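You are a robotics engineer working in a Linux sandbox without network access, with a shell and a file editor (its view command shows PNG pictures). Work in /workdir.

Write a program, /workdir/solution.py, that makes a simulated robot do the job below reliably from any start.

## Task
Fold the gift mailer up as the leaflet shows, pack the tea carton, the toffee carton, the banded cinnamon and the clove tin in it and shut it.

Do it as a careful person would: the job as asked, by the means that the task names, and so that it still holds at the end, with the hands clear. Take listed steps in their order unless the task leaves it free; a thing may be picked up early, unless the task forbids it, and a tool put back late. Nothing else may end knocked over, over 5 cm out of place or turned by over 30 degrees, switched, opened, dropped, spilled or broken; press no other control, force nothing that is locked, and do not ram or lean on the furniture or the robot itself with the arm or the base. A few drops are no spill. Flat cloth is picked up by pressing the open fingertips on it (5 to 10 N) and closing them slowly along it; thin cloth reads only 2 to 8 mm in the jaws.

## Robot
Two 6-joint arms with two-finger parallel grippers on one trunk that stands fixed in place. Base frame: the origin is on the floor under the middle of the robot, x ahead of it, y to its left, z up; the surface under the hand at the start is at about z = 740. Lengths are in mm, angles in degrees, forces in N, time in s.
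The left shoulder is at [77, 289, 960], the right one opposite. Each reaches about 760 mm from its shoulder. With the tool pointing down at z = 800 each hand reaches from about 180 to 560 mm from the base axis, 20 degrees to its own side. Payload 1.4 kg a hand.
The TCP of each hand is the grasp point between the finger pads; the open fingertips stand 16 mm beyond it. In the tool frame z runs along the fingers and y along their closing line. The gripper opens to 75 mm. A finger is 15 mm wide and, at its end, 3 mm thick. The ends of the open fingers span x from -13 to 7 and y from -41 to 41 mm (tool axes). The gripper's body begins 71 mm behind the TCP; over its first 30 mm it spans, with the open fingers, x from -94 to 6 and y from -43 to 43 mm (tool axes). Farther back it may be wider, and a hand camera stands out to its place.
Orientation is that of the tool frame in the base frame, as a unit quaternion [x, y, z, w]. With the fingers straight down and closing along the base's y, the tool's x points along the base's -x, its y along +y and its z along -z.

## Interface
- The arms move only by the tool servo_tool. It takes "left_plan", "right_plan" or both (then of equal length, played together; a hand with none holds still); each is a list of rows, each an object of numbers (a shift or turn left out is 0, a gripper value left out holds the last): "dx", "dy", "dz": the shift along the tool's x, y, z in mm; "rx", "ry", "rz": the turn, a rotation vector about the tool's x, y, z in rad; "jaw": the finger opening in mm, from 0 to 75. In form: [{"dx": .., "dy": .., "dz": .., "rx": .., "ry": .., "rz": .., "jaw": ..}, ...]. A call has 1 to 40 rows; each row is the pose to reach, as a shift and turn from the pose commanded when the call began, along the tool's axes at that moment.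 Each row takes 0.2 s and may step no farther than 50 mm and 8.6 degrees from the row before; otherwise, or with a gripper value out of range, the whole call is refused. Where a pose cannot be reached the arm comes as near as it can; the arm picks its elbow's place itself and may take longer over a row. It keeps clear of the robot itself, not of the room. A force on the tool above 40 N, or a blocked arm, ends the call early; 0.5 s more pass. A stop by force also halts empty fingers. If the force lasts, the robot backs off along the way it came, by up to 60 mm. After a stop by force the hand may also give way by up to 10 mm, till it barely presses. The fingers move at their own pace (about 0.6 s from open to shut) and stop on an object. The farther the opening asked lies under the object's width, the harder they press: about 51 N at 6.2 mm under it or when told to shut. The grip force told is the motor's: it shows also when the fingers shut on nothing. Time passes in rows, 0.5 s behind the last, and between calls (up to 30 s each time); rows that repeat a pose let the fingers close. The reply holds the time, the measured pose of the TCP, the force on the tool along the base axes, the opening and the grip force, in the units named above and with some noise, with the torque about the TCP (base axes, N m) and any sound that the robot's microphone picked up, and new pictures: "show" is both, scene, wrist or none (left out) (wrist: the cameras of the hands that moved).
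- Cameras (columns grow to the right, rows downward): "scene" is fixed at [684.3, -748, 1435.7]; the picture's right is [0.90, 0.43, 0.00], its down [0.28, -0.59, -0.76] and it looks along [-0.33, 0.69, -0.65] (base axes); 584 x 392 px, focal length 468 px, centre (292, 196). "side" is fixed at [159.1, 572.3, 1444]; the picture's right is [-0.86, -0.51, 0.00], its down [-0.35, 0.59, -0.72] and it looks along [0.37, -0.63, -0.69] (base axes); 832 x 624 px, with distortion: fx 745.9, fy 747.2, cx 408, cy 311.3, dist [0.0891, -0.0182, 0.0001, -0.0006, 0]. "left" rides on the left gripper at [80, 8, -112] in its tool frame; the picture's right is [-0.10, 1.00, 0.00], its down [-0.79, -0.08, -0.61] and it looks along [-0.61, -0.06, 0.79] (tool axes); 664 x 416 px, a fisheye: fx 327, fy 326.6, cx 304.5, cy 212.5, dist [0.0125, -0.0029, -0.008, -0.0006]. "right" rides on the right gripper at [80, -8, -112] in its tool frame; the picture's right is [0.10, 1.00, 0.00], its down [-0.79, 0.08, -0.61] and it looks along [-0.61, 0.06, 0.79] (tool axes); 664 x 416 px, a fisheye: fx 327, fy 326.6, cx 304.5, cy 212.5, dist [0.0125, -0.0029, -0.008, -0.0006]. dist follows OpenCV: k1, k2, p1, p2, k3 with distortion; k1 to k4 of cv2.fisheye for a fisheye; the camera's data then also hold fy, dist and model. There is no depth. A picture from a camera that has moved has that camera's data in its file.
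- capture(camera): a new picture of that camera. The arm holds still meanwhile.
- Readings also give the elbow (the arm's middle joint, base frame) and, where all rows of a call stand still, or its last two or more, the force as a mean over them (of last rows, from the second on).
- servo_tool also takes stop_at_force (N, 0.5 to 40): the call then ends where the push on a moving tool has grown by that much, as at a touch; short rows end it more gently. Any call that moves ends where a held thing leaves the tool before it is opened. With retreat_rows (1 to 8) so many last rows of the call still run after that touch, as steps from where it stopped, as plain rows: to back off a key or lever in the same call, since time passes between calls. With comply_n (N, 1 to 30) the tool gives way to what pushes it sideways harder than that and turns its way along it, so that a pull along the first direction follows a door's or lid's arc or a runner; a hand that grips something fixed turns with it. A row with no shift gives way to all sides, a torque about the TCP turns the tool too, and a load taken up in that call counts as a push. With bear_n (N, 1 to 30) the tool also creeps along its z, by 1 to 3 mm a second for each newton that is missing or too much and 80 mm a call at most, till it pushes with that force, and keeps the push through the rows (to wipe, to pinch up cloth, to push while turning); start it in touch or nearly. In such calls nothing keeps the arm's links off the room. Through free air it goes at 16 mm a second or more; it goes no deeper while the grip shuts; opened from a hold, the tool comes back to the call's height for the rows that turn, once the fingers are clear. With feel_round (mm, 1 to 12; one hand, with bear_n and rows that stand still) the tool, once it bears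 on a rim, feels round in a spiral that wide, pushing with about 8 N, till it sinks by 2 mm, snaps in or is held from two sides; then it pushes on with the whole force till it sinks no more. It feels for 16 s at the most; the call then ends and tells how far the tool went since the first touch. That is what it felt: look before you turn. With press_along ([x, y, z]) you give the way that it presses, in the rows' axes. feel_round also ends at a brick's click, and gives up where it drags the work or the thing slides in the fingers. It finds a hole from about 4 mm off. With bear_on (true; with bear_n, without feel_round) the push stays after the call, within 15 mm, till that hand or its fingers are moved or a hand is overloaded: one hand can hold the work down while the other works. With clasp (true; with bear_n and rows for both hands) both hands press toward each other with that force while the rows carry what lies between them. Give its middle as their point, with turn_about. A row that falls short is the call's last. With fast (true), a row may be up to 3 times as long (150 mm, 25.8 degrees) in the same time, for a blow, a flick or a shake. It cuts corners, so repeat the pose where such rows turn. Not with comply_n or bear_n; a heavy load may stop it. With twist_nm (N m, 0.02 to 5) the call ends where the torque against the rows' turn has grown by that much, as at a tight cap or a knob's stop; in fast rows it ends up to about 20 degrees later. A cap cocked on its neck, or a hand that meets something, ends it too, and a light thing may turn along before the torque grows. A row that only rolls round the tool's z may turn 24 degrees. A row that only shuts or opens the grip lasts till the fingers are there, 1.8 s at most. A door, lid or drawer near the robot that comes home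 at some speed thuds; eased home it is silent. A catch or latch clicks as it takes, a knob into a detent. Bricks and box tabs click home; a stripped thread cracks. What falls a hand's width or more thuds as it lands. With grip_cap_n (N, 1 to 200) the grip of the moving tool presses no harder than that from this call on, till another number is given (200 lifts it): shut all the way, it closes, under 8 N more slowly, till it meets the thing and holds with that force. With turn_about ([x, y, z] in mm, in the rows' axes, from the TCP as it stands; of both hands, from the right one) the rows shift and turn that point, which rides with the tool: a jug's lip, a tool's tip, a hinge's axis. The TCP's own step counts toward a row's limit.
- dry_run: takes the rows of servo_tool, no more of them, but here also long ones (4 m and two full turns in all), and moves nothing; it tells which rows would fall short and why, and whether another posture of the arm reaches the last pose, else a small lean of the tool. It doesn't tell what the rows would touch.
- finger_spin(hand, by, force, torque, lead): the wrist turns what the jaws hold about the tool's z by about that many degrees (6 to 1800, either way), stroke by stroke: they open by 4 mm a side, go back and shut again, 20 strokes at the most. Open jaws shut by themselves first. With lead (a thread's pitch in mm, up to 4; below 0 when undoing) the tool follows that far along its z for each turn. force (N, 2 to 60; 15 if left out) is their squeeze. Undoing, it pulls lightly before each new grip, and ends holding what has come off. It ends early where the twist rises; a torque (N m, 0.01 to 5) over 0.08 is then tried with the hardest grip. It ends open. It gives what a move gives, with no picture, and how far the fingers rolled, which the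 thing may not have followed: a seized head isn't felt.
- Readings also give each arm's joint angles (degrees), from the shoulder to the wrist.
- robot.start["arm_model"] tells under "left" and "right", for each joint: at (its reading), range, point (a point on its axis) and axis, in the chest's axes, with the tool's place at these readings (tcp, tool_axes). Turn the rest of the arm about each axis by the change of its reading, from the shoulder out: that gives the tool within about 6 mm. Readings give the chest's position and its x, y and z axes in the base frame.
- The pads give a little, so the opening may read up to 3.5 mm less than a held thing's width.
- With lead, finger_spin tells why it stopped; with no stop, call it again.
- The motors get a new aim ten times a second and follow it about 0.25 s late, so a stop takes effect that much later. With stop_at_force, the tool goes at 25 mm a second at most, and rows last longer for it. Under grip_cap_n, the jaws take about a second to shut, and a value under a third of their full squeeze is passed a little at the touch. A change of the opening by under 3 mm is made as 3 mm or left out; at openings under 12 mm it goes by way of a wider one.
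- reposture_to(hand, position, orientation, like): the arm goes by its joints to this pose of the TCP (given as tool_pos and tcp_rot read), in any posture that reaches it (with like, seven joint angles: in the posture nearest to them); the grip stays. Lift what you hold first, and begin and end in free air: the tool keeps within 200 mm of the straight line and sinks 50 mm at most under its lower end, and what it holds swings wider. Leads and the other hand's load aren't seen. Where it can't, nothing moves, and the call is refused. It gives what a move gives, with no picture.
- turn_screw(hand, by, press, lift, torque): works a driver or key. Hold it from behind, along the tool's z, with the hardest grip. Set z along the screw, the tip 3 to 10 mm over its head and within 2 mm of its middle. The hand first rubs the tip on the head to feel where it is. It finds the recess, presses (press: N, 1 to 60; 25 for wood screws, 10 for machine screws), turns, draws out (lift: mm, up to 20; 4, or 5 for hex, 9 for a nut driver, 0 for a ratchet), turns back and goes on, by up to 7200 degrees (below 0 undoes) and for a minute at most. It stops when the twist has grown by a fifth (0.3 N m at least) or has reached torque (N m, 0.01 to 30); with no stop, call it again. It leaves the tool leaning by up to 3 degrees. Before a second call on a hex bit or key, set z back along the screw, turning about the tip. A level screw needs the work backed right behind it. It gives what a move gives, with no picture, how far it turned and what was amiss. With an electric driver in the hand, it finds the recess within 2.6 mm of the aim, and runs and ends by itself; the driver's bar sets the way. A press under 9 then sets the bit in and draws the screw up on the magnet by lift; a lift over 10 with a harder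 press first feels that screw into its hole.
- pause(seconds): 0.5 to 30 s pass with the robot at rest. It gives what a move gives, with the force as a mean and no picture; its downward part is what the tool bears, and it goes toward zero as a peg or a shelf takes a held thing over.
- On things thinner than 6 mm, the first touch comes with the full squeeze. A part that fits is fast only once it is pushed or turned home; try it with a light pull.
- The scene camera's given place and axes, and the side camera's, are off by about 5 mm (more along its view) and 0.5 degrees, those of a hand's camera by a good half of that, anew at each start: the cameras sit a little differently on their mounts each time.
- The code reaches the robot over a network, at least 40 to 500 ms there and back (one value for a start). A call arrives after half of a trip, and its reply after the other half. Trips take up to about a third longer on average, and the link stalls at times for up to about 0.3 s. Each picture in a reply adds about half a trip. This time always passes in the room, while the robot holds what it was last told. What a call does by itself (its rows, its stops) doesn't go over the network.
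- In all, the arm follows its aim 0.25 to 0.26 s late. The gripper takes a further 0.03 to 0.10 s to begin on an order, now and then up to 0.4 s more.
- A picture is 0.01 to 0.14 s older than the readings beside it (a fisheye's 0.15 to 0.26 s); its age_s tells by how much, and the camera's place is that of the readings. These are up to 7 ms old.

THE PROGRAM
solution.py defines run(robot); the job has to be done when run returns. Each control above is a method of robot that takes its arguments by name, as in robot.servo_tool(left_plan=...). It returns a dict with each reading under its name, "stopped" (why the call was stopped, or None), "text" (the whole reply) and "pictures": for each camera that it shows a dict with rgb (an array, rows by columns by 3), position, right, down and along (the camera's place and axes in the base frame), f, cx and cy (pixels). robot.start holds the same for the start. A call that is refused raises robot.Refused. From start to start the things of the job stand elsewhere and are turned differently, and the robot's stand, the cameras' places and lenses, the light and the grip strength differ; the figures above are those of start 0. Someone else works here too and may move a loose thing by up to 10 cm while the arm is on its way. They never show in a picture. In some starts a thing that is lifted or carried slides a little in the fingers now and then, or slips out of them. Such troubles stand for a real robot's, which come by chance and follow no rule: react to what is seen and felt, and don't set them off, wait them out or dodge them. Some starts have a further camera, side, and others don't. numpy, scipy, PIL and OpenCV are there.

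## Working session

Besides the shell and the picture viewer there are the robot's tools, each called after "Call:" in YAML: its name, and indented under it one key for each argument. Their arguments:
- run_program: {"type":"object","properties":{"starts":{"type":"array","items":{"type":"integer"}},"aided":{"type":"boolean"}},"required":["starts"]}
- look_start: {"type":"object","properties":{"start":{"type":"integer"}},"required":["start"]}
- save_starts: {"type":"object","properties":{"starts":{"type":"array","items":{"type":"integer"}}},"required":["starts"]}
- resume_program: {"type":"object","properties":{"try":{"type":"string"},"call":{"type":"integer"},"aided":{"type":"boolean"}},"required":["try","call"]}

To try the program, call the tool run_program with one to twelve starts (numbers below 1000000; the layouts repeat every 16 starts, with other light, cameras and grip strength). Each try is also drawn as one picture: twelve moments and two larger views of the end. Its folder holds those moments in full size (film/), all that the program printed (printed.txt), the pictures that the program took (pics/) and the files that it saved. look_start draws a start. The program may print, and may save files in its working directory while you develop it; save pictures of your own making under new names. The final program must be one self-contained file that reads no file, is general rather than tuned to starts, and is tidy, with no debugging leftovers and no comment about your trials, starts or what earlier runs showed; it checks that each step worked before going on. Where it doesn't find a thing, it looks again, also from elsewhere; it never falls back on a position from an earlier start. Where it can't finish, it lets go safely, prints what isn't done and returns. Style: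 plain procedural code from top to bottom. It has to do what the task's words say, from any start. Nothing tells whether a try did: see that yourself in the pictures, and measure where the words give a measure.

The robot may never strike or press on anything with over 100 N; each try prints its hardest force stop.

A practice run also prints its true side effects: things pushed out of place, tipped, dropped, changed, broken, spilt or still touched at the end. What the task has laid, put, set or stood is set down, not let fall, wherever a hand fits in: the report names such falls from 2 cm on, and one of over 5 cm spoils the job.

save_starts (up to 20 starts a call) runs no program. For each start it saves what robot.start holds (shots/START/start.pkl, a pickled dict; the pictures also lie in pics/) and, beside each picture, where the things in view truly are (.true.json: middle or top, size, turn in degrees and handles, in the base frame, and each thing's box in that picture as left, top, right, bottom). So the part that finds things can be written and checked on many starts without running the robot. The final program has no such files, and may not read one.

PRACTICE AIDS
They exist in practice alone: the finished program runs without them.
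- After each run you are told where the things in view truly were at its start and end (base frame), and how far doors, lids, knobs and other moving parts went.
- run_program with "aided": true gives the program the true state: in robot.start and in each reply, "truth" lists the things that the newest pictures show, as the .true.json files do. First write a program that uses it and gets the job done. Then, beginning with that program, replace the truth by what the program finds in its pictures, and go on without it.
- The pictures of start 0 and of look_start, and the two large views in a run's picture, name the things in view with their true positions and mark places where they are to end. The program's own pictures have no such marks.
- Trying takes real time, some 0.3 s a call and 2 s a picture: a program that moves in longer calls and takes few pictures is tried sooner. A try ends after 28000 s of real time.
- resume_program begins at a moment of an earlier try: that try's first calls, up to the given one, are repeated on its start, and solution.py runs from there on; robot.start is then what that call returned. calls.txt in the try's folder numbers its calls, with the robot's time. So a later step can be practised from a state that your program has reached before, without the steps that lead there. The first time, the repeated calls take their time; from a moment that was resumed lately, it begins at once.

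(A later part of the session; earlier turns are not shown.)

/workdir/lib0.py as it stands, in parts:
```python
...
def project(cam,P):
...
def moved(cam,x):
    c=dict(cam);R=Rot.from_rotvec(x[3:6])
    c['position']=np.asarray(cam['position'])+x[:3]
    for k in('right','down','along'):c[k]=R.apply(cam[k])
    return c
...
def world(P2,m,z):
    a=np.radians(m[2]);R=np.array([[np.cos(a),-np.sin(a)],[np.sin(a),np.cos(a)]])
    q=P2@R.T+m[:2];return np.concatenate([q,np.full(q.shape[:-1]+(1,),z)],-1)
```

View /tmp/avg2.png

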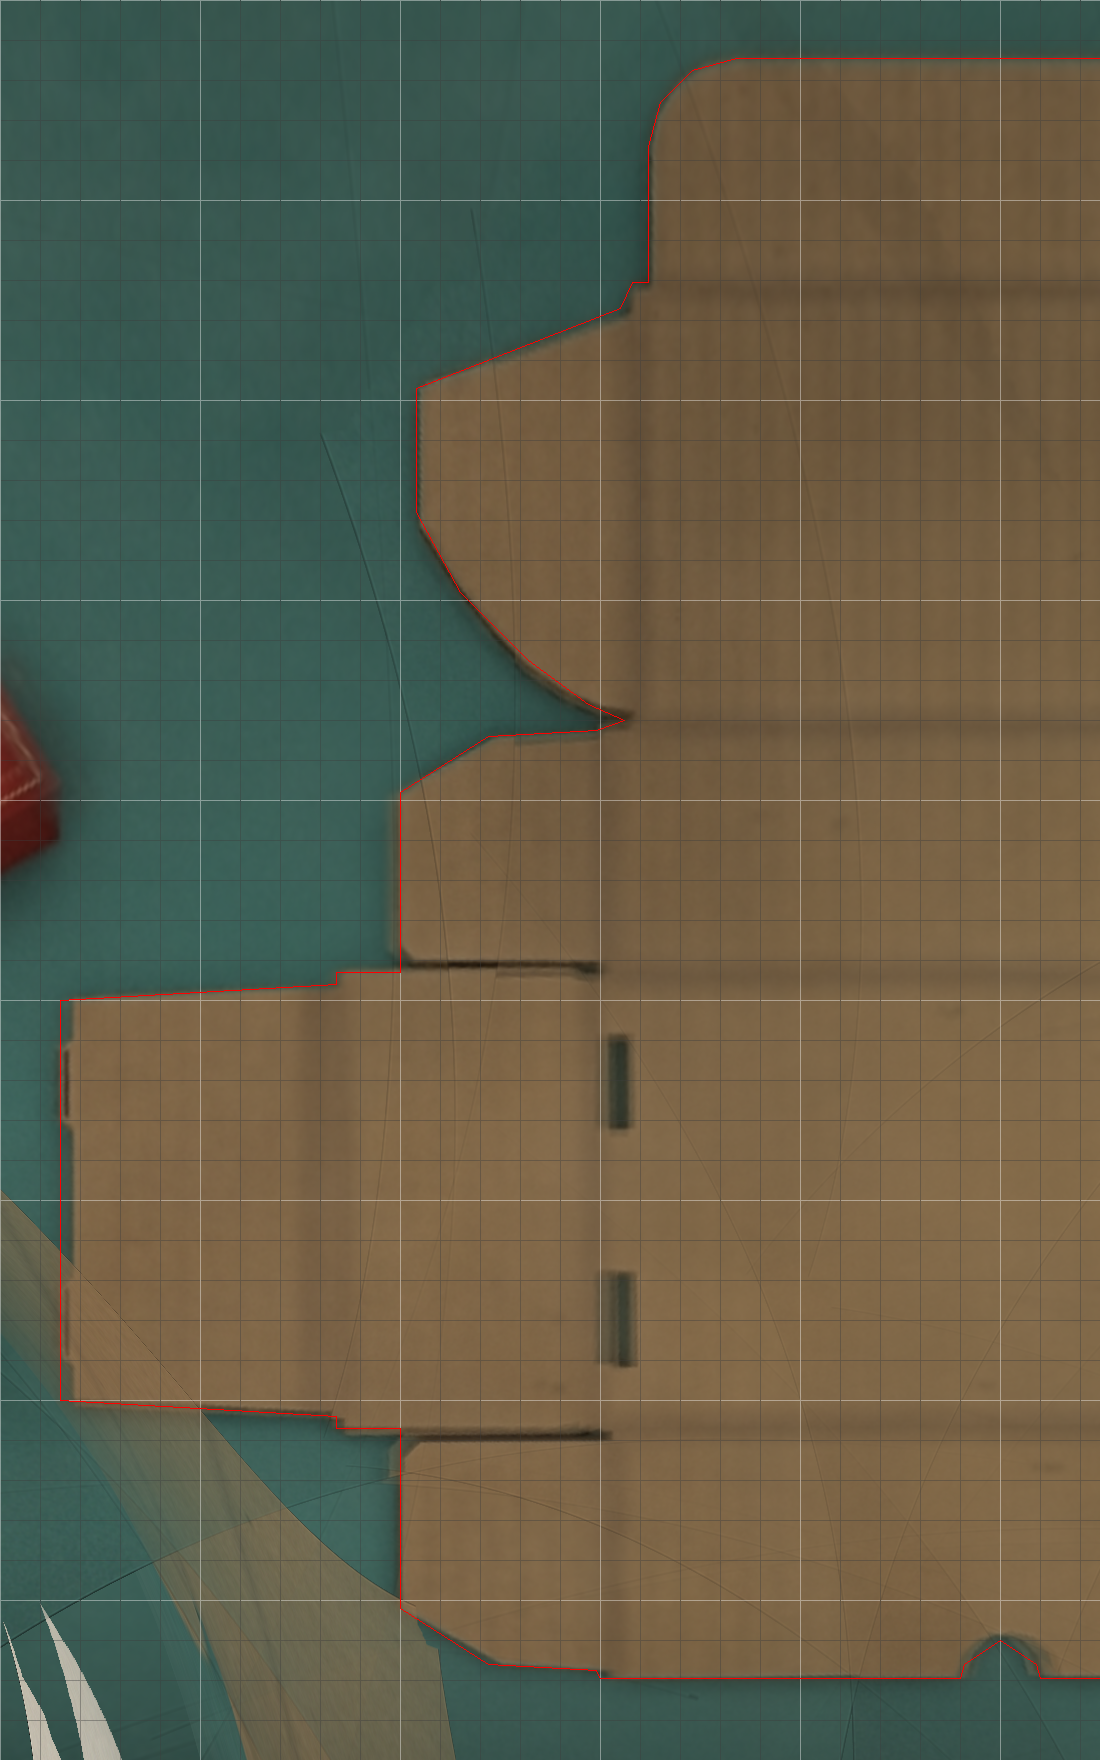

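```bash
cd /workdir; cat > /tmp/c.py <<'E'
import sys;sys.path.insert(0,'/workdir')
from lib0 import *
import pickle
np.set_printoptions(precision=1,suppress=True,linewidth=160)
fits=pickle.load(open('/tmp/fits.pkl','rb'))
m=np.array([407,-79.3,3.7])
# long straight segments of the left half, each with a free offset at both ends
SEG=[((285.5,0),(285.5,62)),((262,88),(233,88)),((221,96),(203,144)),((200,146),(174,146)),((168,144.5),(152,135)),((150,133),(136,119)),((133,116),(125,104)),((117.3,108),(116,126)),((115,130),(103,148)),((99,151),(65,151)),((57,154),(57,164)),((54,172),(50,231)),((48,234),(43,234)),((15,234),(-15,234)),((-43,234),(-48,234)),((-50,231),(-54,172)),((-57,164),(-57,154)),((-65,151),(-99,151)),((-103,148),(-115,130)),((-116,126),(-117.3,104)),((-119.5,97),(-119.5,13))]
CRE=[((56.5,0),(56.5,85)),((-56.5,0),(-56.5,85)),((119.5,0),(119.5,85)),((229.5,0),(229.5,80)),((70,100),(110,100)),((-70,100),(-110,100)),((130,92),(215,92)),((-14,103.2),(14,103.2)),((-45,169.7),(45,169.7))]
S=np.array(SEG+CRE,float);nS=len(SEG)
def pts(S):
    P=[];N=[];I=[];Tt=[]
    for i,(a,b) in enumerate(S):
        L=np.linalg.norm(b-a);n=max(2,int(L//3));T=(b-a)/L
        for t in (np.arange(n)+.5)/n:
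            for sg in(1,-1):
                P.append((a+(b-a)*t)*[1,sg]);N.append(np.array([T[1],-T[0]])*[1,sg]);I.append(i);Tt.append(t)
    return map(np.array,(P,N,I,Tt))
P,N,I,Tt=pts(S)
Pw=world(P,m,742.8);Nw=world(P+N,m,742.8)-Pw
obs=[];X=[]
for k,(h,r,x) in enumerate(fits):
    cam=r['pictures'][h];c=moved(cam,x)
    rgb=gaussian_filter(cam['rgb'].astype(float),(.5,.5,0));f=(rgb[...,0]-rgb[...,1]);f2=f/(rgb.sum(2)+20)
    uv=project(c,Pw);n=project(c,Pw+Nw)-uv;sc=np.linalg.norm(n,axis=1)
    t=project(c,Pw+np.cross(Nw,[0,0,1]))-uv;t/=np.linalg.norm(t,axis=1)[:,None];nn=np.c_[t[:,1],-t[:,0]];nn*=np.sign((nn*n).sum(1))[:,None];sc=(nn*n).sum(1)
    s=np.arange(-7,7.01,.25);q=uv[:,None]+nn[:,None]*s[None,:,None]
    v=map_coordinates(f,[q[...,1],q[...,0]],order=1,cval=np.nan);v2=map_coordinates(f2,[q[...,1],q[...,0]],order=1,cval=np.nan)
    ok=(v2[:,:6].mean(1)>.04)&(v2[:,-6:].mean(1)<-.08)&(I<nS)
    away=((c['position']-Pw)*Nw).sum(1)<0.15*(c['position'][2]-743)
    a,b=v[:,:6].mean(1),v[:,-6:].mean(1)
    off=-7+((v-b[:,None])/(a-b)[:,None]).clip(0,1).sum(1)*.25
    ok&=away
    s2=np.arange(-9,9.01,.25);w=0
    for dt in(-1,0,1):
        q=project(c,Pw[:,None]+Nw[:,None]*s2[None,:,None]+dt*np.cross(Nw,[0,0,1])[:,None]);w=w+map_coordinates(rgb[...,0],[q[...,1],q[...,0]],order=1,cval=np.nan)/3
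    wmin=w.min(1);w=w-(w[:,:4].mean(1)[:,None]*(9-s2)+w[:,-4:].mean(1)[:,None]*(9+s2))/18;d=(-w-2).clip(0)
    ok2=(I>=nS)&(d.max(1)>2)&(wmin>80)&(sc>.8)
    off=np.where(I>=nS,(d*s2).sum(1)/(d.sum(1)+1e-9)*sc,off);ok|=ok2
    obs.append((cam,ok,uv+nn*off[:,None],nn));X.append(x)
def fun(z,split=False):
    o=z[:2*len(S)].reshape(-1,2).copy();o[nS:,1]=o[nS:,0];xs=z[2*len(S):].reshape(-1,6)
    Q=Pw+Nw*(o[I,0]*(1-Tt)+o[I,1]*Tt)[:,None]
    return np.concatenate([((project(moved(cam,x),Q[ok])-t[ok])*n[ok]).sum(1) for (cam,ok,t,n),x in zip(obs,xs)]+[o[nS:,0]*2,z[:2*len(S)]*.02])
r=least_squares(fun,np.r_[np.zeros(2*len(S)),np.ravel(X)],loss='cauchy',f_scale=.5,x_scale='jac',max_nfev=25)
print(np.median(np.abs(r.fun)))
o=r.x[:2*len(S)].reshape(-1,2);o[nS:,1]=o[nS:,0]
for (a,b),oo in zip(S,o):
    T=(b-a)/np.linalg.norm(b-a);n=np.array([T[1],-T[0]]);print(a+n*oo[0],b+n*oo[1],oo)
pickle.dump([(h,rr,x) for (h,rr,_),x in zip(fits,r.x[2*len(S):].reshape(-1,6))],open('/tmp/fits2.pkl','wb'))
E
python3 /tmp/c.py
```

```text
0.1432650695049098
[286.5   0. ] [286.6  62. ] [1.  1.1]
[262.   87.7] [233.   87.8] [-0.3 -0.2]
[221.6  96.2] [204.5 144.6] [0.6 1.6]
[200. 146.] [174. 146.] [ 0. -0.]
[167.5 145.3] [151.8 135.4] [0.9 0.4]
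[149.5 133.5] [134.7 120.3] [0.8 1.9]
[131.8 116.8] [124.4 104.4] [1.4 0.7]
[116.9 108. ] [115.9 126. ] [-0.4 -0.1]
[114.5 129.7] [103.8 148.5] [-0.6  0.9]
[ 99.  152.2] [ 65.  152.2] [1.2 1.2]
[ 58.3 154. ] [ 58.2 164. ] [1.3 1.2]
[ 54.2 172. ] [ 51.3 231.1] [0.2 1.3]
[ 48.  233.6] [ 43.  233.7] [-0.4 -0.3]
[ 15.  233.7] [-15.  233.6] [-0.3 -0.4]
[-43.  233.7] [-48.  233.6] [-0.3 -0.4]
[-50.8 231.1] [-53.9 172. ] [ 0.8 -0.1]
[-55.4 164. ] [-58. 154.] [-1.6  1. ]
[-65. 152.] [-99.  151.9] [1.  0.9]
[-103.3  148.2] [-114.   129.3] [ 0.4 -1.2]
[-115.3  126. ] [-116.8  104. ] [-0.7 -0.5]
[-119.1   97. ] [-119.1   13. ] [-0.4 -0.4]
[56.1  0. ] [56.1 85. ] [-0.4 -0.4]
[-56.5   0. ] [-56.5  85. ] [0. 0.]
[118.8   0. ] [118.8  85. ] [-0.7 -0.7]
[228.3   0. ] [228.3  80. ] [-1.2 -1.2]
[70.  99.3] [110.   99.3] [0.7 0.7]
[-70.   99.3] [-110.    99.3] [-0.7 -0.7]
[130.   91.5] [215.   91.5] [0.5 0.5]
[-14.  102.7] [ 14.  102.7] [0.5 0.5]
[-45.  170.3] [ 45.  170.3] [-0.6 -0.6]
```

```bash
cd /workdir; cat > /tmp/k.py <<'E'
import sys;sys.path.insert(0,'/workdir')
from lib0 import *
import pickle
np.set_printoptions(precision=2,suppress=True,linewidth=160)
for s in (0,5):
  st=pickle.load(open(f'shots/{s}/start.pkl','rb'))
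  for h in('left','right'):
    am=st['arm_model'][h];pt=np.array(am['point']);ax=np.array(am['axis']);at=np.array(am['at'])
    tcp=np.array(am['tcp']);A=np.array(am['tool_axes'])
    ref=np.array([0,0,0,90,90,90,0.])
    for i in range(6,-1,-1):
        R=Rot.from_rotvec(ax[i]*np.radians(ref[i]-at[i]))
        for j in range(i+1,7): pt[j]=R.apply(pt[j]-pt[i])+pt[i];ax[j]=R.apply(ax[j])
        tcp=R.apply(tcp-pt[i])+pt[i];A=R.apply(A)
    print(h,np.c_[pt,ax],tcp,A,sep='\n')
E
python3 /tmp/k.py | head -52
```

```text
left
[[ 60.   300.   -40.9    0.     0.    -1.  ]
 [ 80.05 299.98   0.    -0.     1.     0.  ]
 [ 80.05 299.98   0.     0.     0.     0.  ]
 [ 80.04 300.   264.03  -0.     1.     0.  ]
 [325.04 299.99 323.99  -0.     1.    -0.  ]
 [364.48 300.01 249.98   1.     0.    -0.  ]
 [325.01 299.95 214.68   0.    -0.     1.  ]]
[281.08 300.    83.71]
[[-1. -0.  0.]
 [ 0.  1.  0.]
 [-0.  0. -1.]]
right
[[  60.   -300.    -40.9     0.      0.      1.  ]
 [  80.04 -299.99    0.     -0.      1.      0.  ]
 [  80.04 -299.99    0.      0.      0.      0.  ]
 [  80.05 -299.95  263.96   -0.      1.     -0.  ]
 [ 325.03 -299.92  323.97   -0.      1.     -0.  ]
 [ 364.46 -299.94  250.01   -1.     -0.     -0.  ]
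 [ 324.96 -300.01  214.67   -0.     -0.     -1.  ]]
[ 281.   -300.01   83.74]
[[-1. -0.  0.]
 [-0.  1. -0.]
 [-0. -0. -1.]]
left
[[ 60.   300.   -40.9    0.     0.    -1.  ]
 [ 80.   299.97   0.     0.     1.     0.  ]
 [ 80.   299.97   0.     0.     0.     0.  ]
 [ 79.97 300.02 264.03   0.     1.    -0.  ]
 [324.96 299.99 324.05   0.     1.    -0.  ]
 [364.49 299.95 250.05   1.     0.     0.  ]
 [325.01 300.03 214.73  -0.    -0.     1.  ]]
[281.   300.02  83.69]
[[-1.  0. -0.]
 [ 0.  1.  0.]
 [ 0.  0. -1.]]
right
[[  60.   -300.    -40.9     0.      0.      1.  ]
 [  80.03 -299.95   -0.      0.      1.      0.  ]
 [  80.03 -299.95   -0.      0.      0.      0.  ]
 [  80.01 -300.    263.99    0.      1.     -0.  ]
 [ 325.01 -300.03  323.98    0.      1.     -0.  ]
 [ 364.53 -299.97  250.04   -1.     -0.     -0.  ]
 [ 324.99 -300.03  214.68    0.      0.     -1.  ]]
[ 281.04 -300.03   83.75]
[[-1. -0. -0.]
 [-0.  1.  0.]
 [ 0.  0. -1.]]
```

```bash
cd /workdir; cat > kin.py <<'E'
import numpy as np
from scipy.spatial.transform import Rotation as Rot
PT=np.array([[60,-300,960],[80,-300,960],[80,-300,1224],[325,-300,1284],[325,-300,1210],[325,-300,1174.]])
AX=np.array([[0,0,1],[0,1,0],[0,1,0],[0,1,0],[-1,0,0],[0,0,-1.]])
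REF=np.array([0,0,90,90,90,0.]);TCP0=np.array([281,-300,1043.7]);R0=np.diag([-1,1,-1.])
LO=np.array([-148,-88,2,-88,2,-118.]);HI=np.array([173,118,175,88,178,118.])
M=np.diag([1,-1,1.])
def rot(a,deg):
    t=np.radians(deg);K=np.array([[0,-a[2],a[1]],[a[2],0,-a[0]],[-a[1],a[0],0]]);return np.eye(3)+np.sin(t)*K+(1-np.cos(t))*K@K
def fk(h,q,full=False):
    R=np.eye(3);t=np.zeros(3);ps=[];axs=[]
    for p,a,d in zip(PT,AX,np.asarray(q)-REF):
        ps.append(R@p+t);axs.append(R@a);Q=rot(a,d);t=t+R@(p-Q@p);R=R@Q
    p,R,ps,axs=R@TCP0+t,R@R0,np.array(ps),np.array(axs)
    if h=='left':p,R,ps,axs=M@p,M@R@M,ps@M,-axs@M
    return (p,R,ps,axs) if full else (p,R)
def ik(h,p,R):
    if h=='left':p,R=M@p,M@R@M
    w=p-166.3*R[:,2]-44*R[:,0]-PT[0]
    q1=np.arctan2(w[1],w[0]);c,s=np.cos(q1),np.sin(q1);B=np.array([[c,s,0],[-s,c,0],[0,0,1]]);T=B@R;z=T[:,2]
    pitch=np.arctan2(-z[0],-z[2])
    q5=90-np.degrees(np.arcsin(np.clip(z[1],-1,1)))
    A=rot(AX[1],np.degrees(pitch))@rot(AX[4],q5-90);D=A.T@T@R0
    q6=-np.degrees(np.arctan2(D[1,0],D[0,0]))
    r=np.hypot(w[0],w[1])-20+74*np.sin(pitch);zz=w[2]+74*np.cos(pitch)
    L=np.hypot(r,zz);a,b=264,np.hypot(245,60)
    ce=(L*L-a*a-b*b)/(2*a*b)
    e=np.arccos(np.clip(ce,-1,1));q2=np.arctan2(r,zz)-np.arctan2(b*np.sin(e),a+b*np.cos(e))
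    q3=np.degrees(e+np.arctan2(60,245));q2=np.degrees(q2)
    q=np.array([np.degrees(q1),q2,q3,np.degrees(pitch)+180-q2-q3,q5,q6])
    return q,min((q-LO).min(),(HI-q).min(),(a+b-L))
def q6of(r,h):return np.delete(np.array(r[h+'_joint angles']),2)
E
cat > /tmp/k.py <<'E'
import sys;sys.path.insert(0,'/workdir')
from lib0 import *
from kin import *
import pickle
np.set_printoptions(precision=2,suppress=True,linewidth=160)
fits=pickle.load(open('/tmp/fits2.pkl','rb'))
for h,r,x in fits[::4]:
    q=q6of(r,h);p,R=fk(h,q);print(p-r[h+'_tool_pos'],np.degrees((Rot.from_matrix(R)*Rot.from_quat(r[h+'_tcp_rot']).inv()).as_rotvec()),ik(h,p,R)[0]-q)
for hh in('right','left'):
    D=[]
    for h,r,x in fits:
        if h!=hh:continue
        cam=r['pictures'][h];p=np.array(r[h+'_tool_pos']);R=Rot.from_quat(r[h+'_tcp_rot']).as_matrix()
        C=np.array([cam[k] for k in('right','down','along')]).T
        print('mount',R.T@(cam['position']-p),end=' ') if not D else 0
        dR=Rot.from_rotvec(x[3:]).as_matrix()
        pt=dR@(p-cam['position'])+cam['position']+x[:3]
        q,_=ik(h,p,R);qt,_=ik(h,pt,dR@R)
        D.append((q,qt-q,pt,dR@R,p,R))
    print(hh)
    for d in D:print(d[0].round(0),d[1])
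    def fun(z):
        o=[]
        for q,_,pt,Rt,p0,R0_ in D:
            p,R=fk(hh,q+z[:6]);p=p+R@z[6:9];R=R@Rot.from_rotvec(z[9:12],degrees=True).as_matrix()
            o.append(np.r_[p-pt,np.degrees(Rot.from_matrix(R@Rt.T).as_rotvec())*3])
        return np.r_[np.ravel(o),z[:6]*.3,z[6:9]*.3,z[9:12]*2]
    r=least_squares(fun,np.zeros(12));print(r.x);print(r.fun[:-12].reshape(-1,6))
E
python3 /tmp/k.py
```

```text
[0.09 0.06 0.02] [ 0.02 -0.07  0.04] [ 0. -0.  0. -0.  0.  0.]
[ 0.2  -0.21 -0.05] [-0.04 -0.06 -0.07] [-0.  0. -0.  0.  0.  0.]
[-0.01 -0.19  0.04] [ 0.   -0.01 -0.04] [-0.  0. -0.  0.  0. -0.]
[-0.23  0.06 -0.09] [ 0.06 -0.03 -0.1 ] [ 0. -0.  0.  0.  0.  0.]
[-0.22 -0.07 -0.05] [ 0.07 -0.06 -0.07] [ 0.  0. -0.  0.  0. -0.]
[ 0.09 -0.4   0.45] [-0.16 -0.11  0.  ] [-0.  0. -0.  0.  0. -0.]
mount [  80.14   -8.73 -110.44] right
[30. 39. 69. 71. 90. 29.] [-0.08  1.56 -3.01  2.67  0.75  0.42]
[30. 43. 78. 58. 89. 29.] [ 0.05  1.49 -3.13  3.05  1.05  0.33]
[ 19.  35.  95.  51.  90. -21.] [ 0.55  0.85 -1.87  2.24  0.51  0.68]
[ 42.  37.  97.  27.  85. -17.] [-0.4   0.75 -1.34  2.33  0.99 -0.27]
[ 34.  50.  66.  63.  89. -56.] [-0.13  0.73 -1.66  2.22  0.38 -0.11]
[ 40.  52.  67.  57. 119.  -6.] [-0.13  1.36 -2.3   2.34  0.78 -0.01]
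[ 24.  71.  31.  84.  68. -23.] [ 0.14  2.53 -5.06  4.37  1.    0.42]
[28. 41. 87. 21. 98.  4.] [ 0.    0.99 -1.55  2.28  0.69  0.02]
[24. 40. 92. 64. 87. 24.] [ 0.3   1.5  -3.13  2.66  0.98  0.41]
[ 23.  18. 121.  40.  94.  83.] [ 0.    1.66 -2.93  3.08  0.96  0.39]
[  4.  -2. 113.  65.  94.   4.] [ 1.51  1.03 -1.49  1.59  0.6   1.69]
[-0.39  1.21 -1.69  1.93  0.57 -0.1  -0.69  3.27 -2.53  0.17 -0.12 -0.06]
[[-0.53  0.34 -0.52 -0.38  0.53  0.85]
 [-0.45  0.3  -1.28  0.7   0.45  0.14]
 [ 0.02 -3.3  -0.4  -0.47  0.06 -0.27]
 [-1.95  4.37  1.01  1.58 -0.35 -0.05]
 [-1.73 -1.28 -0.93 -0.39 -0.41 -0.61]
 [-2.6   1.27 -1.11  0.08  0.11 -0.17]
 [ 1.11 -0.78  0.09  1.96 -1.65 -0.28]
 [ 1.    0.97  1.46  0.09 -1.09 -0.74]
 [-1.81 -1.16 -0.73  0.52  1.46 -0.61]
 [ 1.1  -0.65  0.45  0.9  -0.11  0.44]
 [ 0.38 -5.48  2.64 -0.73  1.12 -0.16]]
mount [  80.16    5.99 -112.4 ] left
[  0.   3. 108.  69.  91.   1.] [ 0.78  0.05 -0.25  0.26 -0.04 -1.59]
[40. 60. 32. 87. 90. 40.] [-0.29 -0.38  0.02 -0.15  0.59 -2.97]
[40. 61. 48. 72. 90. 40.] [-0.41  0.4   0.46 -0.37  0.57 -2.8 ]
[32. 44. 80. 57. 90. -8.] [ 0.06  0.53 -0.15 -0.11  0.39 -2.16]
[51. 52. 69. 39. 87. -8.] [-0.48  0.85 -0.13  0.2   0.65 -3.12]
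[ 45.  64.  39.  76.  89. -44.] [-0.09  0.69 -0.   -0.13  0.39 -2.63]
[ 42.  75.  20.  87.  83. -37.] [-0.09 -0.53  2.44 -1.4   0.6  -2.67]
[ 58.  47.  93.  15. 137. -31.] [-0.6   1.1   0.2  -1.17  0.29 -3.89]
[ 45.  44.  83.   9. 100. -18.] [-0.19  0.59  0.43 -0.28  0.03 -3.57]
[ 38.  45.  80.  57. 104.   7.] [-0.06  0.74 -0.42 -0.18  0.41 -2.68]
[ 34.  24. 115.  24. 104.  58.] [-0.17  0.75 -0.05 -0.34  0.25 -3.19]
[  4.  11.  95.  52.  94. -30.] [ 0.26 -0.    0.08  0.2  -0.18 -2.33]
[-0.56  0.87 -0.36  0.31 -0.01 -3.06 -0.95 -2.27 -1.22 -0.2  -0.41  0.11]
[[ 1.07  4.52 -1.51  0.58  1.08 -0.74]
 [-0.33 -0.69 -6.45  1.67  2.97  0.22]
 [ 0.51 -2.44  1.31 -0.2   0.64 -0.64]
 [ 0.04  1.59 -0.02 -0.61  0.76 -1.13]
 [-2.24 -2.95  2.32 -2.24  0.11 -0.36]
 [-0.68  1.81  1.18 -1.56  0.83 -0.22]
 [-0.59  0.82  1.5  -2.04  1.09  0.22]
 [-3.33 -1.62  0.91 -1.03  0.76 -0.16]
 [ 0.96 -0.08  1.41 -1.39 -0.49  1.82]
 [-1.44  1.18 -0.16  0.26  1.38 -0.18]
 [ 1.46  0.23  1.78  1.09  0.67  1.37]
 [ 0.81  3.85 -2.12  1.31  0.37  0.2 ]]
```

```bash
cd /workdir; cat > solution.py <<'E'
import sys; sys.path.insert(0,'/workdir')
import numpy as np, pickle, os
from kin import *
np.set_printoptions(precision=2,suppress=True,linewidth=200)
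def down(yaw, pitch=0., roll=0.):
    return Rot.from_euler('z', yaw, degrees=True) * Rot.from_euler('y', 180 - pitch, degrees=True) * Rot.from_euler('x', roll, degrees=True)

def run(robot):
    s = robot.start
    cmd = {h: (np.array(s[h + '_tool_pos']), Rot.from_quat(s[h + '_tcp_rot'])) for h in ('left', 'right')}
    log = []
    def move(h, p, R, jaw=None, show='none', step=30, hold=1, **kw):
        p0, R0 = cmd[h]; p=np.array(p,float)
        d = R0.inv().apply(np.array(p) - p0); rv = (R0.inv() * R).as_rotvec()
        n = int(max(np.linalg.norm(d) / step, np.degrees(np.linalg.norm(rv)) / 7)) + 1
        rows = [dict(zip(('dx', 'dy', 'dz', 'rx', 'ry', 'rz'), map(float, np.r_[d, rv] * (i + 1) / n))) for i in range(n)]
        rows += rows[-1:] * hold
        if jaw is not None:
            for r in rows: r['jaw'] = jaw
        qc,mg=ik(h,p,R.as_matrix()); q0,_=ik(h,p0,R0.as_matrix())
        r = robot.servo_tool(**{h + '_plan': rows}, show=show, **kw)
        cmd[h] = (p, R)
        e = np.array(r[h + '_tool_pos']) - p
        print(p, 'e', e.round(1), 'dq',(qc-q0).round(1),'eq',(q6of(r,h)-qc).round(1), np.round(r.get(h + '_mean force',r[h+'_force']),1), r['stopped'], r['clock'], 'MARGIN' if mg<1 else '')
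        return r
    h='right'
    move(h,[350,-330,850],down(0),jaw=0)
    for i in range(2): move(h,[350,-330,850],down(0),hold=8)
    for x in (352,354,356,360,370,390,388,386,384,380,370,350): move(h,[x,-330,850],down(0))
    for z in (848,846,844,840,830,810,812,814,816,820,830): move(h,[350,-330,z],down(0))
    for y in (-328,-326,-324,-320,-310,-312,-314,-316,-320,-330): move(h,[350,y,830],down(0))
    move(h,[400,-100,830],down(45))
    move(h,[400,-100,830],down(45),hold=10)
    for z in (780,770,765,760,755,750,745,740,735,730,725): move(h,[400,-100,z],down(45),step=5,hold=2)
    move(h,[400,-100,725],down(45),hold=10)
    for z in (735,745,755,765,775,800): move(h,[400,-100,z],down(45),step=5,hold=2)
    for i in range(3):
        move(h,[300,-200,900],down(0),step=45)
        move(h,[400,-100,800],down(45),step=[45,20,8][i])
E
```

```text
(no output)
```

Call:
run_program:
  starts: [0]

```text
start 0: the program ran to its end; ended at 102 s after 62 calls; force stops 0; side effects: none; picture: runs/003_start0/film.png
truly, at the start (base frame, mm): gift mailer middle [407.0, -79.0, 741.0], turned -86.0 degrees; tea carton middle [349.0, 224.0, 750.0], turned -67.0 degrees; gift mailer inside top [411.0, -79.0, 743.0], turned -86.0 degrees; toffee carton middle [481.0, 204.0, 749.0], turned -55.0 degrees; banded cinnamon middle [443.0, -408.0, 749.0], turned 21.0 degrees; clove tin middle [331.0, -341.0, 749.0], turned -28.0 degrees; gift mailer left front ear middle [312.0, 40.0, 741.0], turned to -0.0 degrees (shut 90.0, open 0.0); gift mailer left wall top middle [396.0, 90.0, 741.0], turned to 0.0 degrees (shut 90.0, open 0.0); gift mailer left inner wall middle [394.0, 124.0, 741.0], turned to 0.0 degrees (shut 90.0, open 0.0); gift mailer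 left outer wall middle [398.0, 55.0, 741.0], turned to -0.0 degrees (shut 90.0, open 0.0); gift mailer right front ear middle [329.0, -210.0, 741.0], turned to -0.0 degrees (shut 90.0, open 0.0); gift mailer left back ear middle [485.0, 51.0, 741.0], turned to 0.0 degrees (shut 90.0, open 0.0); gift mailer right outer wall middle [416.0, -214.0, 741.0], turned to -0.0 degrees (shut 90.0, open 0.0); gift mailer right wall top middle [418.0, -249.0, 741.0], turned to 0.0 degrees (shut 90.0, open 0.0); gift mailer right inner wall middle [420.0, -283.0, 741.0], turned to 0.0 degrees (shut 90.0, open 0.0); gift mailer front wall middle [319.0, -85.0, 741.0], turned to 0.0 degrees (shut 90.0, open 0.0)
truly, at the end (base frame, mm): gift mailer middle [407.0, -79.0, 741.0], turned -86.0 degrees; tea carton middle [349.0, 224.0, 750.0], turned -67.0 degrees; gift mailer inside top [411.0, -79.0, 743.0], turned -86.0 degrees; toffee carton middle [481.0, 204.0, 749.0], turned -55.0 degrees; banded cinnamon middle [443.0, -408.0, 749.0], turned 21.0 degrees; clove tin middle [331.0, -341.0, 749.0], turned -28.0 degrees; gift mailer front wall middle [319.0, -85.0, 742.0], turned to 0.0 degrees (shut 90.0, open 0.0); gift mailer back wall middle [495.0, -74.0, 742.0], turned to 0.0 degrees (shut 90.0, open 0.0); gift mailer right outer wall middle [416.0, -214.0, 742.0], turned to 0.0 degrees (shut 90.0, open 0.0); gift mailer right front ear middle [329.0, -210.0, 742.0], turned to 0.0 degrees (shut 90.0, open 0.0); gift mailer right back ear middle [501.0, -198.0, 742.0], turned to 0.0 degrees (shut 90.0, open 0.0); gift mailer right wall top middle [418.0, -249.0, 742.0], turned to -0.0 degrees (shut 90.0, open 0.0); gift mailer left outer wall middle [398.0, 55.0, 742.0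], turned to 0.0 degrees (shut 90.0, open 0.0); gift mailer left front ear middle [312.0, 40.0, 742.0], turned to 0.0 degrees (shut 90.0, open 0.0); gift mailer right inner wall middle [420.0, -283.0, 742.0], turned to -0.0 degrees (shut 90.0, open 0.0); gift mailer left back ear middle [485.0, 51.0, 742.0], turned to 0.0 degrees (shut 90.0, open 0.0)
truly, parts that move: gift mailer left front ear turns from 90 (shut) to 0 (open) degrees: -0 at the start, -0 to -0 on the way, 0 at the end; gift mailer left wall top turns from 90 (shut) to 0 (open) degrees: 0 at the start, 0 to 0 on the way, -0 at the end; gift mailer left inner wall turns from 90 (shut) to 0 (open) degrees: 0 at the start, 0 to 0 on the way, -0 at the end; gift mailer left outer wall turns from 90 (shut) to 0 (open) degrees: -0 at the start, -0 to -0 on the way, 0 at the end; gift mailer right front ear turns from 90 (shut) to 0 (open) degrees: -0 at the start, -0 to -0 on the way, 0 at the end; gift mailer left back ear turns from 90 (shut) to 0 (open) degrees: 0 at the start, 0 to 0 on the way, 0 at the end; gift mailer right outer wall turns from 90 (shut) to 0 (open) degrees: -0 at the start, -0 to -0 on the way, 0 at the end; gift mailer right wall top turns from 90 (shut) to 0 (open) degrees: 0 at the start, 0 to 0 on the way, -0 at the end
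  3.8] None 62.6 
[ 400. -100.  745.] e [ 2.7  3.2 13.5] dq [ 0.   0.6  0.1 -0.7  0.   0. ] eq [-0.1 -1.6 -0.6  1.4 -0.5  0.4] [-0.  -0.2  5.5] None 64.2 
[ 400. -100.  740.] e [ 2.8  3.2 17.9] dq [ 0.   0.6  0.1 -0.7  0.   0. ] eq [-0.1 -2.2 -0.7  2.  -0.5  0.4] [-1.1 -0.9  8.2] None 65.8 
[ 400. -100.  735.] e [ 2.8  3.2 22.5] dq [ 0.   0.6  0.1 -0.7  0.   0. ] eq [-0.1 -2.8 -0.7  2.8 -0.5  0.4] [-2.1 -1.4  9.9] None 67.4 
[ 400. -100.  730.] e [ 2.8  3.3 27.4] dq [ 0.   0.7  0.1 -0.7  0.   0. ] eq [-0.1 -3.5 -0.8  3.4 -0.5  0.4] [-3.2 -1.9 11.8] None 69.0 
[ 400. -100.  725.] e [ 2.8  3.3 32.1] dq [ 0.   0.7  0.  -0.7  0.   0. ] eq [-0.  -4.  -0.8  4.1 -0.5  0.4] [-4.4 -2.8 13.5] None 70.5 
[ 400. -100.  725.] e [ 2.8  3.3 32.1] dq [0. 0. 0. 0. 0. 0.] eq [-0.  -4.  -0.9  4.1 -0.4  0.4] [-4.2 -2.4 13.4] None 73.5 
[ 400. -100.  735.] e [ 2.8  3.4 22.7] dq [ 0.  -1.3 -0.1  1.4  0.   0. ] eq [-0.  -2.8 -0.8  2.8 -0.4  0.4] [-1.6 -1.2  9.2] None 75.2 
[ 400. -100.  745.] e [ 3.   3.  13.5] dq [ 0.  -1.3 -0.2  1.5  0.   0. ] eq [-0.1 -1.6 -0.7  1.4 -0.4  0.4] [0.6 0.6 4.8] None 77.0 
[ 400. -100.  755.] e [2.7 3.  4.1] dq [ 0.  -1.2 -0.3  1.5  0.   0. ] eq [-0.  -0.5 -0.4  0.1 -0.4  0.4] [3.1 1.9 1.4] None 78.8 
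[ 400. -100.  765.] e [ 0.8  2.  -4.9] dq [ 0.  -1.2 -0.4  1.5  0.   0. ] eq [-0.   0.7 -0.  -0.9 -0.4  0.4] [ 1.7  1.1 -2.3] None 80.6 
[ 400. -100.  775.] e [-3.3 -0.9 -9.2] dq [ 0.  -1.1 -0.5  1.6  0.   0. ] eq [-0.   1.1  0.3 -0.8 -0.4  0.4] [ 2.1  1.4 -3.6] None 82.3 
[ 400. -100.  800.] e [ -4.3  -1.2 -10.6] dq [ 0.  -2.6 -1.6  4.1  0.   0. ] eq [-0.   1.2  0.7 -0.8 -0.4  0.3] [ 1.4  1.  -3.4] None 84.7 
[ 300. -200.  900.] e [ 2.7  2.4 -3.1] dq [-12.5 -36.2  30.2   6.1   0.   32.5] eq [ 0.4  0.8 -0.3 -0.7 -0.1 -0.5] [ 4.8  2.8 -0.8] None 87.0 
[ 400. -100.  800.] e [-0.2  0.2  3.5] dq [ 12.5  36.2 -30.2  -6.1   0.  -32.5] eq [-0.1 -1.1  0.9 -0.6 -0.1  0.7] [-3.8 -2.7  0.5] None 89.4 
[ 300. -200.  900.] e [ 1.8  2.7 -3. ] dq [-12.5 -36.2  30.2   6.1   0.   32.5] eq [ 0.5  0.8 -0.2 -0.7  0.1 -0.3] [-0.8 -0.2 -1.1] None 91.7 
[ 400. -100.  800.] e [ 0.4 -0.6  3.9] dq [ 12.5  36.2 -30.2  -6.1   0.  -32.5] eq [-0.3 -1.   0.7 -0.4 -0.2  0.6] [-3.  -3.   0.4] None 94.5 
[ 300. -200.  900.] e [ 2.7  2.8 -2.1] dq [-12.5 -36.2  30.2   6.1   0.   32.5] eq [ 0.5  0.6 -0.4 -0.6  0.1 -0.5] [3.3 2.  0.2] None 96.8 
[ 400. -100.  800.] e [ 1.4 -0.8  3.5] dq [ 12.5  36.2 -30.2  -6.1   0.  -32.5] eq [-0.3 -0.8  0.4 -0.2 -0.1  0.5] [-4.7 -3.4 -0.9] None 102.2
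```

```bash
cd /workdir; cat $(ls -d runs/* | tail -1)/printed.txt | cut -c1-200
```

```text
[ 350. -330.  850.] e [2.8 1.3 5.9] dq [-17.2  12.7  18.1 -30.1   0.7 -17.2] eq [ 0.  -0.8 -0.6  0.6 -0.3  0.3] [1.1 1.3 1.4] None 2.1 
[ 350. -330.  850.] e [2.6 1.3 5.8] dq [0. 0. 0. 0. 0. 0.] eq [ 0.  -0.7 -0.6  0.6 -0.3  0.3] [0.1 1.  1.9] None 4.6 
[ 350. -330.  850.] e [2.4 1.2 5.6] dq [0. 0. 0. 0. 0. 0.] eq [ 0.  -0.7 -0.6  0.6 -0.3  0.3] [0.1 0.9 1.9] None 7.2 
[ 352. -330.  850.] e [-0.7  1.3  3.2] dq [ 0.   0.4 -0.5  0.2  0.   0. ] eq [ 0.  -0.6 -0.   0.5 -0.3  0.3] [-2.5  0.   0.2] None 8.3 
[ 354. -330.  850.] e [-3.2  1.3  1.9] dq [ 0.   0.4 -0.5  0.2  0.   0. ] eq [-0.  -0.7  0.5  0.3 -0.3  0.3] [-4.   1.8 -0.2] None 9.5 
[ 356. -330.  850.] e [-3.2  1.1  1.8] dq [ 0.   0.4 -0.6  0.2  0.   0. ] eq [-0.1 -0.8  0.7  0.1 -0.3  0.2] [-3.7  0.7  0.1] None 10.7 
[ 360. -330.  850.] e [-2.4  0.9  1.1] dq [ 0.1  0.8 -1.1  0.3  0.   0.1] eq [-0.1 -0.7  0.8 -0.2 -0.3  0.2] [-4.9  0.6  0.4] None 11.8 
[ 370. -330.  850.] e [0.  0.3 1.3] dq [ 0.1  1.9 -2.8  0.9  0.   0.1] eq [-0.2 -0.9  0.7 -0.8 -0.3  0. ] [-4.4  0.6  0.5] None 12.9 
[ 390. -330.  850.] e [ 0.3 -0.4  1.8] dq [ 0.3  3.9 -5.9  2.   0.   0.3] eq [-0.2 -0.9  0.8 -0.8 -0.3 -0.1] [-5.6  0.2 -0.3] None 14.1 
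[ 388. -330.  850.] e [ 2.5 -0.5  1.9] dq [-0.  -0.4  0.6 -0.2  0.  -0. ] eq [-0.2 -0.6  0.2 -0.6 -0.3 -0.1] [-0.7 -0.5 -0.2] None 15.3 
[ 386. -330.  850.] e [ 3.6 -0.2  1.7] dq [-0.  -0.4  0.6 -0.2  0.  -0. ] eq [-0.2 -0.2 -0.2 -0.4 -0.3 -0.1] [ 1.3 -0.5 -0.3] None 16.4 
[ 384. -330.  850.] e [ 1.8 -0.2 -0.5] dq [-0.  -0.4  0.6 -0.2  0.  -0. ] eq [-0.1  0.2 -0.2 -0.3 -0.3 -0. ] [ 2.6 -1.4 -0.4] None 17.6 
[ 380. -330.  850.] e [-1.4  0.5 -4.5] dq [-0.1 -0.8  1.2 -0.4  0.  -0.1] eq [-0.1  1.  -0.2  0.1 -0.3  0. ] [ 4.3 -0.6 -0.3] None 18.8 
[ 370. -330.  850.] e [-2.   0.9 -3.9] dq [-0.1 -2.   2.9 -1.   0.  -0.1] eq [-0.1  0.9 -0.3  0.3 -0.3  0. ] [ 4.6 -0.5 -0.4] None 19.9 
[ 350. -330.  850.] e [-1.7  1.7 -2.8] dq [-0.3 -3.9  5.6 -1.7  0.  -0.3] eq [ 0.   0.7 -0.2  0.4 -0.3  0.3] [ 4.8  0.2 -1.2] None 21.1 
[ 350. -330.  848.] e [-1.5  1.5 -1.3] dq [ 0.   0.2  0.2 -0.4  0.   0. ] eq [ 0.   0.6 -0.3  0.6 -0.3  0.3] [ 5.7 -0.8 -0.3] None 22.2 
[ 350. -330.  846.] e [-0.4  1.6 -0.2] dq [ 0.   0.2  0.2 -0.4  0.   0. ] eq [ 0.   0.4 -0.4  0.4 -0.3  0.3] [ 3.5  0.6 -0.2] None 23.4 
[ 350. -330.  844.] e [0.3 1.5 0.3] dq [ 0.   0.2  0.2 -0.4  0.   0. ] eq [ 0.   0.2 -0.3  0.4 -0.3  0.3] [3.3 0.1 1.4] None 24.5 
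[ 350. -330.  840.] e [0.6 1.4 2.1] dq [ 0.   0.4  0.4 -0.9  0.   0. ] eq [ 0.  -0.2 -0.2  0.4 -0.3  0.3] [0.5 0.4 1. ] None 25.8 
[ 350. -330.  830.] e [2.6 1.  5.4] dq [ 0.   1.1  1.  -2.1  0.   0. ] eq [ 0.  -0.9 -0.3  0.4 -0.3  0.3] [-0.2  0.   1.4] None 27.0 
[ 350. -330.  810.] e [1.4 1.1 4.8] dq [ 0.   2.5  1.8 -4.2  0.   0. ] eq [ 0.  -0.8 -0.1  0.4 -0.3  0.2] [0.2 0.3 2. ] None 28.2 
[ 350. -330.  812.] e [1.3 1.1 2.5] dq [ 0.  -0.3 -0.2  0.4  0.   0. ] eq [ 0.  -0.6  0.1  0.  -0.3  0.2] [-0.8  0.   1.1] None 29.3 
[ 350. -330.  814.] e [1.1 1.1 0.7] dq [ 0.  -0.3 -0.2  0.4  0.   0. ] eq [ 0.  -0.3  0.2 -0.3 -0.3  0.2] [-1.2  0.6  0.9] None 30.5 
[ 350. -330.  816.] e [ 0.6  1.3 -0.9] dq [ 0.  -0.3 -0.2  0.4  0.   0. ] eq [ 0.  -0.1  0.3 -0.6 -0.3  0.2] [-1.2  0.4 -0.3] None 31.6 
[ 350. -330.  820.] e [-2.4  1.3 -4.2] dq [ 0.  -0.5 -0.3  0.8  0.   0. ] eq [-0.1  0.4  0.6 -0.7 -0.3  0.2] [-0.8  0.4 -2.6] None 32.8 
[ 350. -330.  830.] e [-3.2  1.5 -6.7] dq [ 0.  -1.2 -0.9  2.1  0.   0. ] eq [ 0.   0.8  0.7 -0.7 -0.3  0.3] [ 4.9  0.  -2.6] None 34.0 
[ 350. -328.  830.] e [-2.9  0.5 -6. ] dq [ 0.3 -0.   0.  -0.   0.   0.3] eq [-0.1  0.8  0.6 -0.7 -0.3 -0. ] [ 0.  -1.  -2.5] None 35.1 
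[ 350. -326.  830.] e [-2.8 -1.1 -5.9] dq [ 0.3 -0.   0.  -0.   0.   0.3] eq [-0.3  0.8  0.6 -0.7 -0.3 -0.3] [ 2.4 -1.2 -2.5] None 36.4 
[ 350. -324.  830.] e [-2.6 -1.2 -5.8] dq [ 0.3 -0.   0.  -0.   0.   0.3] eq [-0.4  0.8  0.5 -0.6 -0.3 -0.5] [ 0.8 -1.5 -2.9] None 37.5 
[ 350. -320.  830.] e [-2.5 -1.2 -5.8] dq [ 0.7 -0.   0.1 -0.   0.   0.7] eq [-0.4  0.9  0.5 -0.5 -0.3 -0.5] [-0.1 -0.5 -2.6] None 38.7 
[ 350. -310.  830.] e [-1.8 -0.7 -6. ] dq [ 1.7 -0.1  0.1 -0.   0.   1.7] eq [-0.3  1.   0.3 -0.6 -0.4 -0.4] [-0.5 -1.5 -0.8] None 39.9 
[ 350. -312.  830.] e [-1.8  0.4 -5.7] dq [-0.3  0.  -0.   0.   0.  -0.3] eq [-0.   0.9  0.3 -0.5 -0.4 -0.1] [-0.4 -0.8 -2.3] None 41.0 
[ 350. -314.  830.] e [-1.8  1.4 -5.8] dq [-0.3  0.  -0.   0.   0.  -0.3] eq [ 0.1  0.9  0.3 -0.5 -0.4  0.2] [ 0.3  1.4 -2.4] None 42.2 
[ 350. -316.  830.] e [-1.5  3.  -5.6] dq [-0.3  0.  -0.   0.   0.  -0.3] eq [ 0.3  0.9  0.3 -0.5 -0.4  0.4] [-0.1  0.7 -1.8] None 43.4 
[ 350. -320.  830.] e [-2.   2.5 -5.5] dq [-0.7  0.  -0.1  0.   0.  -0.7] eq [ 0.2  0.9  0.4 -0.5 -0.3  0.4] [ 0.9  0.9 -2.9] None 44.5 
[ 350. -330.  830.] e [-2.7  2.8 -5.1] dq [-1.7  0.1 -0.2  0.1  0.  -1.7] eq [ 0.2  0.7  0.6 -0.5 -0.3  0.4] [ 0.9  0.5 -2.9] None 45.7 
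[ 400. -100.  830.] e [-0.1  1.1  3.3] dq [ 37.   20.2 -32.8  12.6   0.   -8. ] eq [-0.1 -0.8  0.5 -0.4 -0.5  0.6] [-6.5 -4.   0.6] None 48.3 
[ 400. -100.  830.] e [-0.2  1.1  3.5] dq [0. 0. 0. 0. 0. 0.] eq [-0.1 -0.8  0.4 -0.4 -0.5  0.6] [-4.9 -3.7  0.1] None 51.3 
[ 400. -100.  780.] e [2.2 2.9 7.8] dq [ 0.   4.7  3.9 -8.6  0.   0. ] eq [-0.1 -0.8 -0.6  0.6 -0.5  0.5] [1.8 0.3 2. ] None 54.6 
[ 400. -100.  770.] e [2.1 2.6 7.2] dq [ 0.   1.1  0.5 -1.6  0.   0. ] eq [-0.1 -0.8 -0.4  0.5 -0.5  0.4] [-1.5 -1.   2.3] None 56.4 
[ 400. -100.  765.] e [1.9 2.7 7.5] dq [ 0.   0.6  0.2 -0.8  0.   0. ] eq [-0.1 -0.9 -0.3  0.5 -0.5  0.4] [-0.1 -1.   2.5] None 57.9 
[ 400. -100.  760.] e [2.7 2.9 7.8] dq [ 0.   0.6  0.2 -0.8  0.   0. ] eq [-0.1 -0.9 -0.5  0.6 -0.5  0.4] [-0.1  0.1  2.4] None 59.5 
[ 400. -100.  755.] e [2.  2.5 7.3] dq [ 0.   0.6  0.2 -0.8  0.   0. ] eq [-0.1 -0.9 -0.4  0.6 -0.5  0.4] [-1.5 -0.7  2.2] None 61.1 
[ 400. -100.  750.] e [2.6 3.2 8.8] dq [ 0.   0.6  0.1 -0.8  0.   0. ] eq [-0.1 -1.  -0.5  0.6 -0.5  0.4] [ 0.  -0.2  3.8] None 62.6 
[ 400. -100.  745.] e [ 2.7  3.2 13.5] dq [ 0.   0.6  0.1 -0.7  0.   0. ] eq [-0.1 -1.6 -0.6  1.4 -0.5  0.4] [-0.  -0.2  5.5] None 64.2 
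[ 400. -100.  740.] e [ 2.8  3.2 17.9] dq [ 0.   0.6  0.1 -0.7  0.   0. ] eq [-0.1 -2.2 -0.7  2.  -0.5  0.4] [-1.1 -0.9  8.2] None 65.8 
[ 400. -100.  735.] e [ 2.8  3.2 22.5] dq [ 0.   0.6  0.1 -0.7  0.   0. ] eq [-0.1 -2.8 -0.7  2.8 -0.5  0.4] [-2.1 -1.4  9.9] None 67.4 
[ 400. -100.  730.] e [ 2.8  3.3 27.4] dq [ 0.   0.7  0.1 -0.7  0.   0. ] eq [-0.1 -3.5 -0.8  3.4 -0.5  0.4] [-3.2 -1.9 11.8] None 69.0 
[ 400. -100.  725.] e [ 2.8  3.3 32.1] dq [ 0.   0.7  0.  -0.7  0.   0. ] eq [-0.  -4.  -0.8  4.1 -0.5  0.4] [-4.4 -2.8 13.5] None 70.5 
[ 400. -100.  725.] e [ 2.8  3.3 32.1] dq [0. 0. 0. 0. 0. 0.] eq [-0.  -4.  -0.9  4.1 -0.4  0.4] [-4.2 -2.4 13.4] None 73.5 
[ 400. -100.  735.] e [ 2.8  3.4 22.7] dq [ 0.  -1.3 -0.1  1.4  0.   0. ] eq [-0.  -2.8 -0.8  2.8 -0.4  0.4] [-1.6 -1.2  9.2] None 75.2 
[ 400. -100.  745.] e [ 3.   3.  13.5] dq [ 0.  -1.3 -0.2  1.5  0.   0. ] eq [-0.1 -1.6 -0.7  1.4 -0.4  0.4] [0.6 0.6 4.8] None 77.0 
[ 400. -100.  755.] e [2.7 3.  4.1] dq [ 0.  -1.2 -0.3  1.5  0.   0. ] eq [-0.  -0.5 -0.4  0.1 -0.4  0.4] [3.1 1.9 1.4] None 78.8 
[ 400. -100.  765.] e [ 0.8  2.  -4.9] dq [ 0.  -1.2 -0.4  1.5  0.   0. ] eq [-0.   0.7 -0.  -0.9 -0.4  0.4] [ 1.7  1.1 -2.3] None 80.6 
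[ 400. -100.  775.] e [-3.3 -0.9 -9.2] dq [ 0.  -1.1 -0.5  1.6  0.   0. ] eq [-0.   1.1  0.3 -0.8 -0.4  0.4] [ 2.1  1.4 -3.6] None 82.3 
[ 400. -100.  800.] e [ -4.3  -1.2 -10.6] dq [ 0.  -2.6 -1.6  4.1  0.   0. ] eq [-0.   1.2  0.7 -0.8 -0.4  0.3] [ 1.4  1.  -3.4] None 84.7 
[ 300. -200.  900.] e [ 2.7  2.4 -3.1] dq [-12.5 -36.2  30.2   6.1   0.   32.5] eq [ 0.4  0.8 -0.3 -0.7 -0.1 -0.5] [ 4.8  2.8 -0.8] None 87.0 
[ 400. -100.  800.] e [-0.2  0.2  3.5] dq [ 12.5  36.2 -30.2  -6.1   0.  -32.5] eq [-0.1 -1.1  0.9 -0.6 -0.1  0.7] [-3.8 -2.7  0.5] None 89.4 
[ 300. -200.  900.] e [ 1.8  2.7 -3. ] dq [-12.5 -36.2  30.2   6.1   0.   32.5] eq [ 0.5  0.8 -0.2 -0.7  0.1 -0.3] [-0.8 -0.2 -1.1] None 91.7 
[ 400. -100.  800.] e [ 0.4 -0.6  3.9] dq [ 12.5  36.2 -30.2  -6.1   0.  -32.5] eq [-0.3 -1.   0.7 -0.4 -0.2  0.6] [-3.  -3.   0.4] None 94.5 
[ 300. -200.  900.] e [ 2.7  2.8 -2.1] dq [-12.5 -36.2  30.2   6.1   0.   32.5] eq [ 0.5  0.6 -0.4 -0.6  0.1 -0.5] [3.3 2.  0.2] None 96.8 
[ 400. -100.  800.] e [ 1.4 -0.8  3.5] dq [ 12.5  36.2 -30.2  -6.1   0.  -32.5] eq [-0.3 -0.8  0.4 -0.2 -0.1  0.5] [-4.7 -3.4 -0.9] None 102.2 
```

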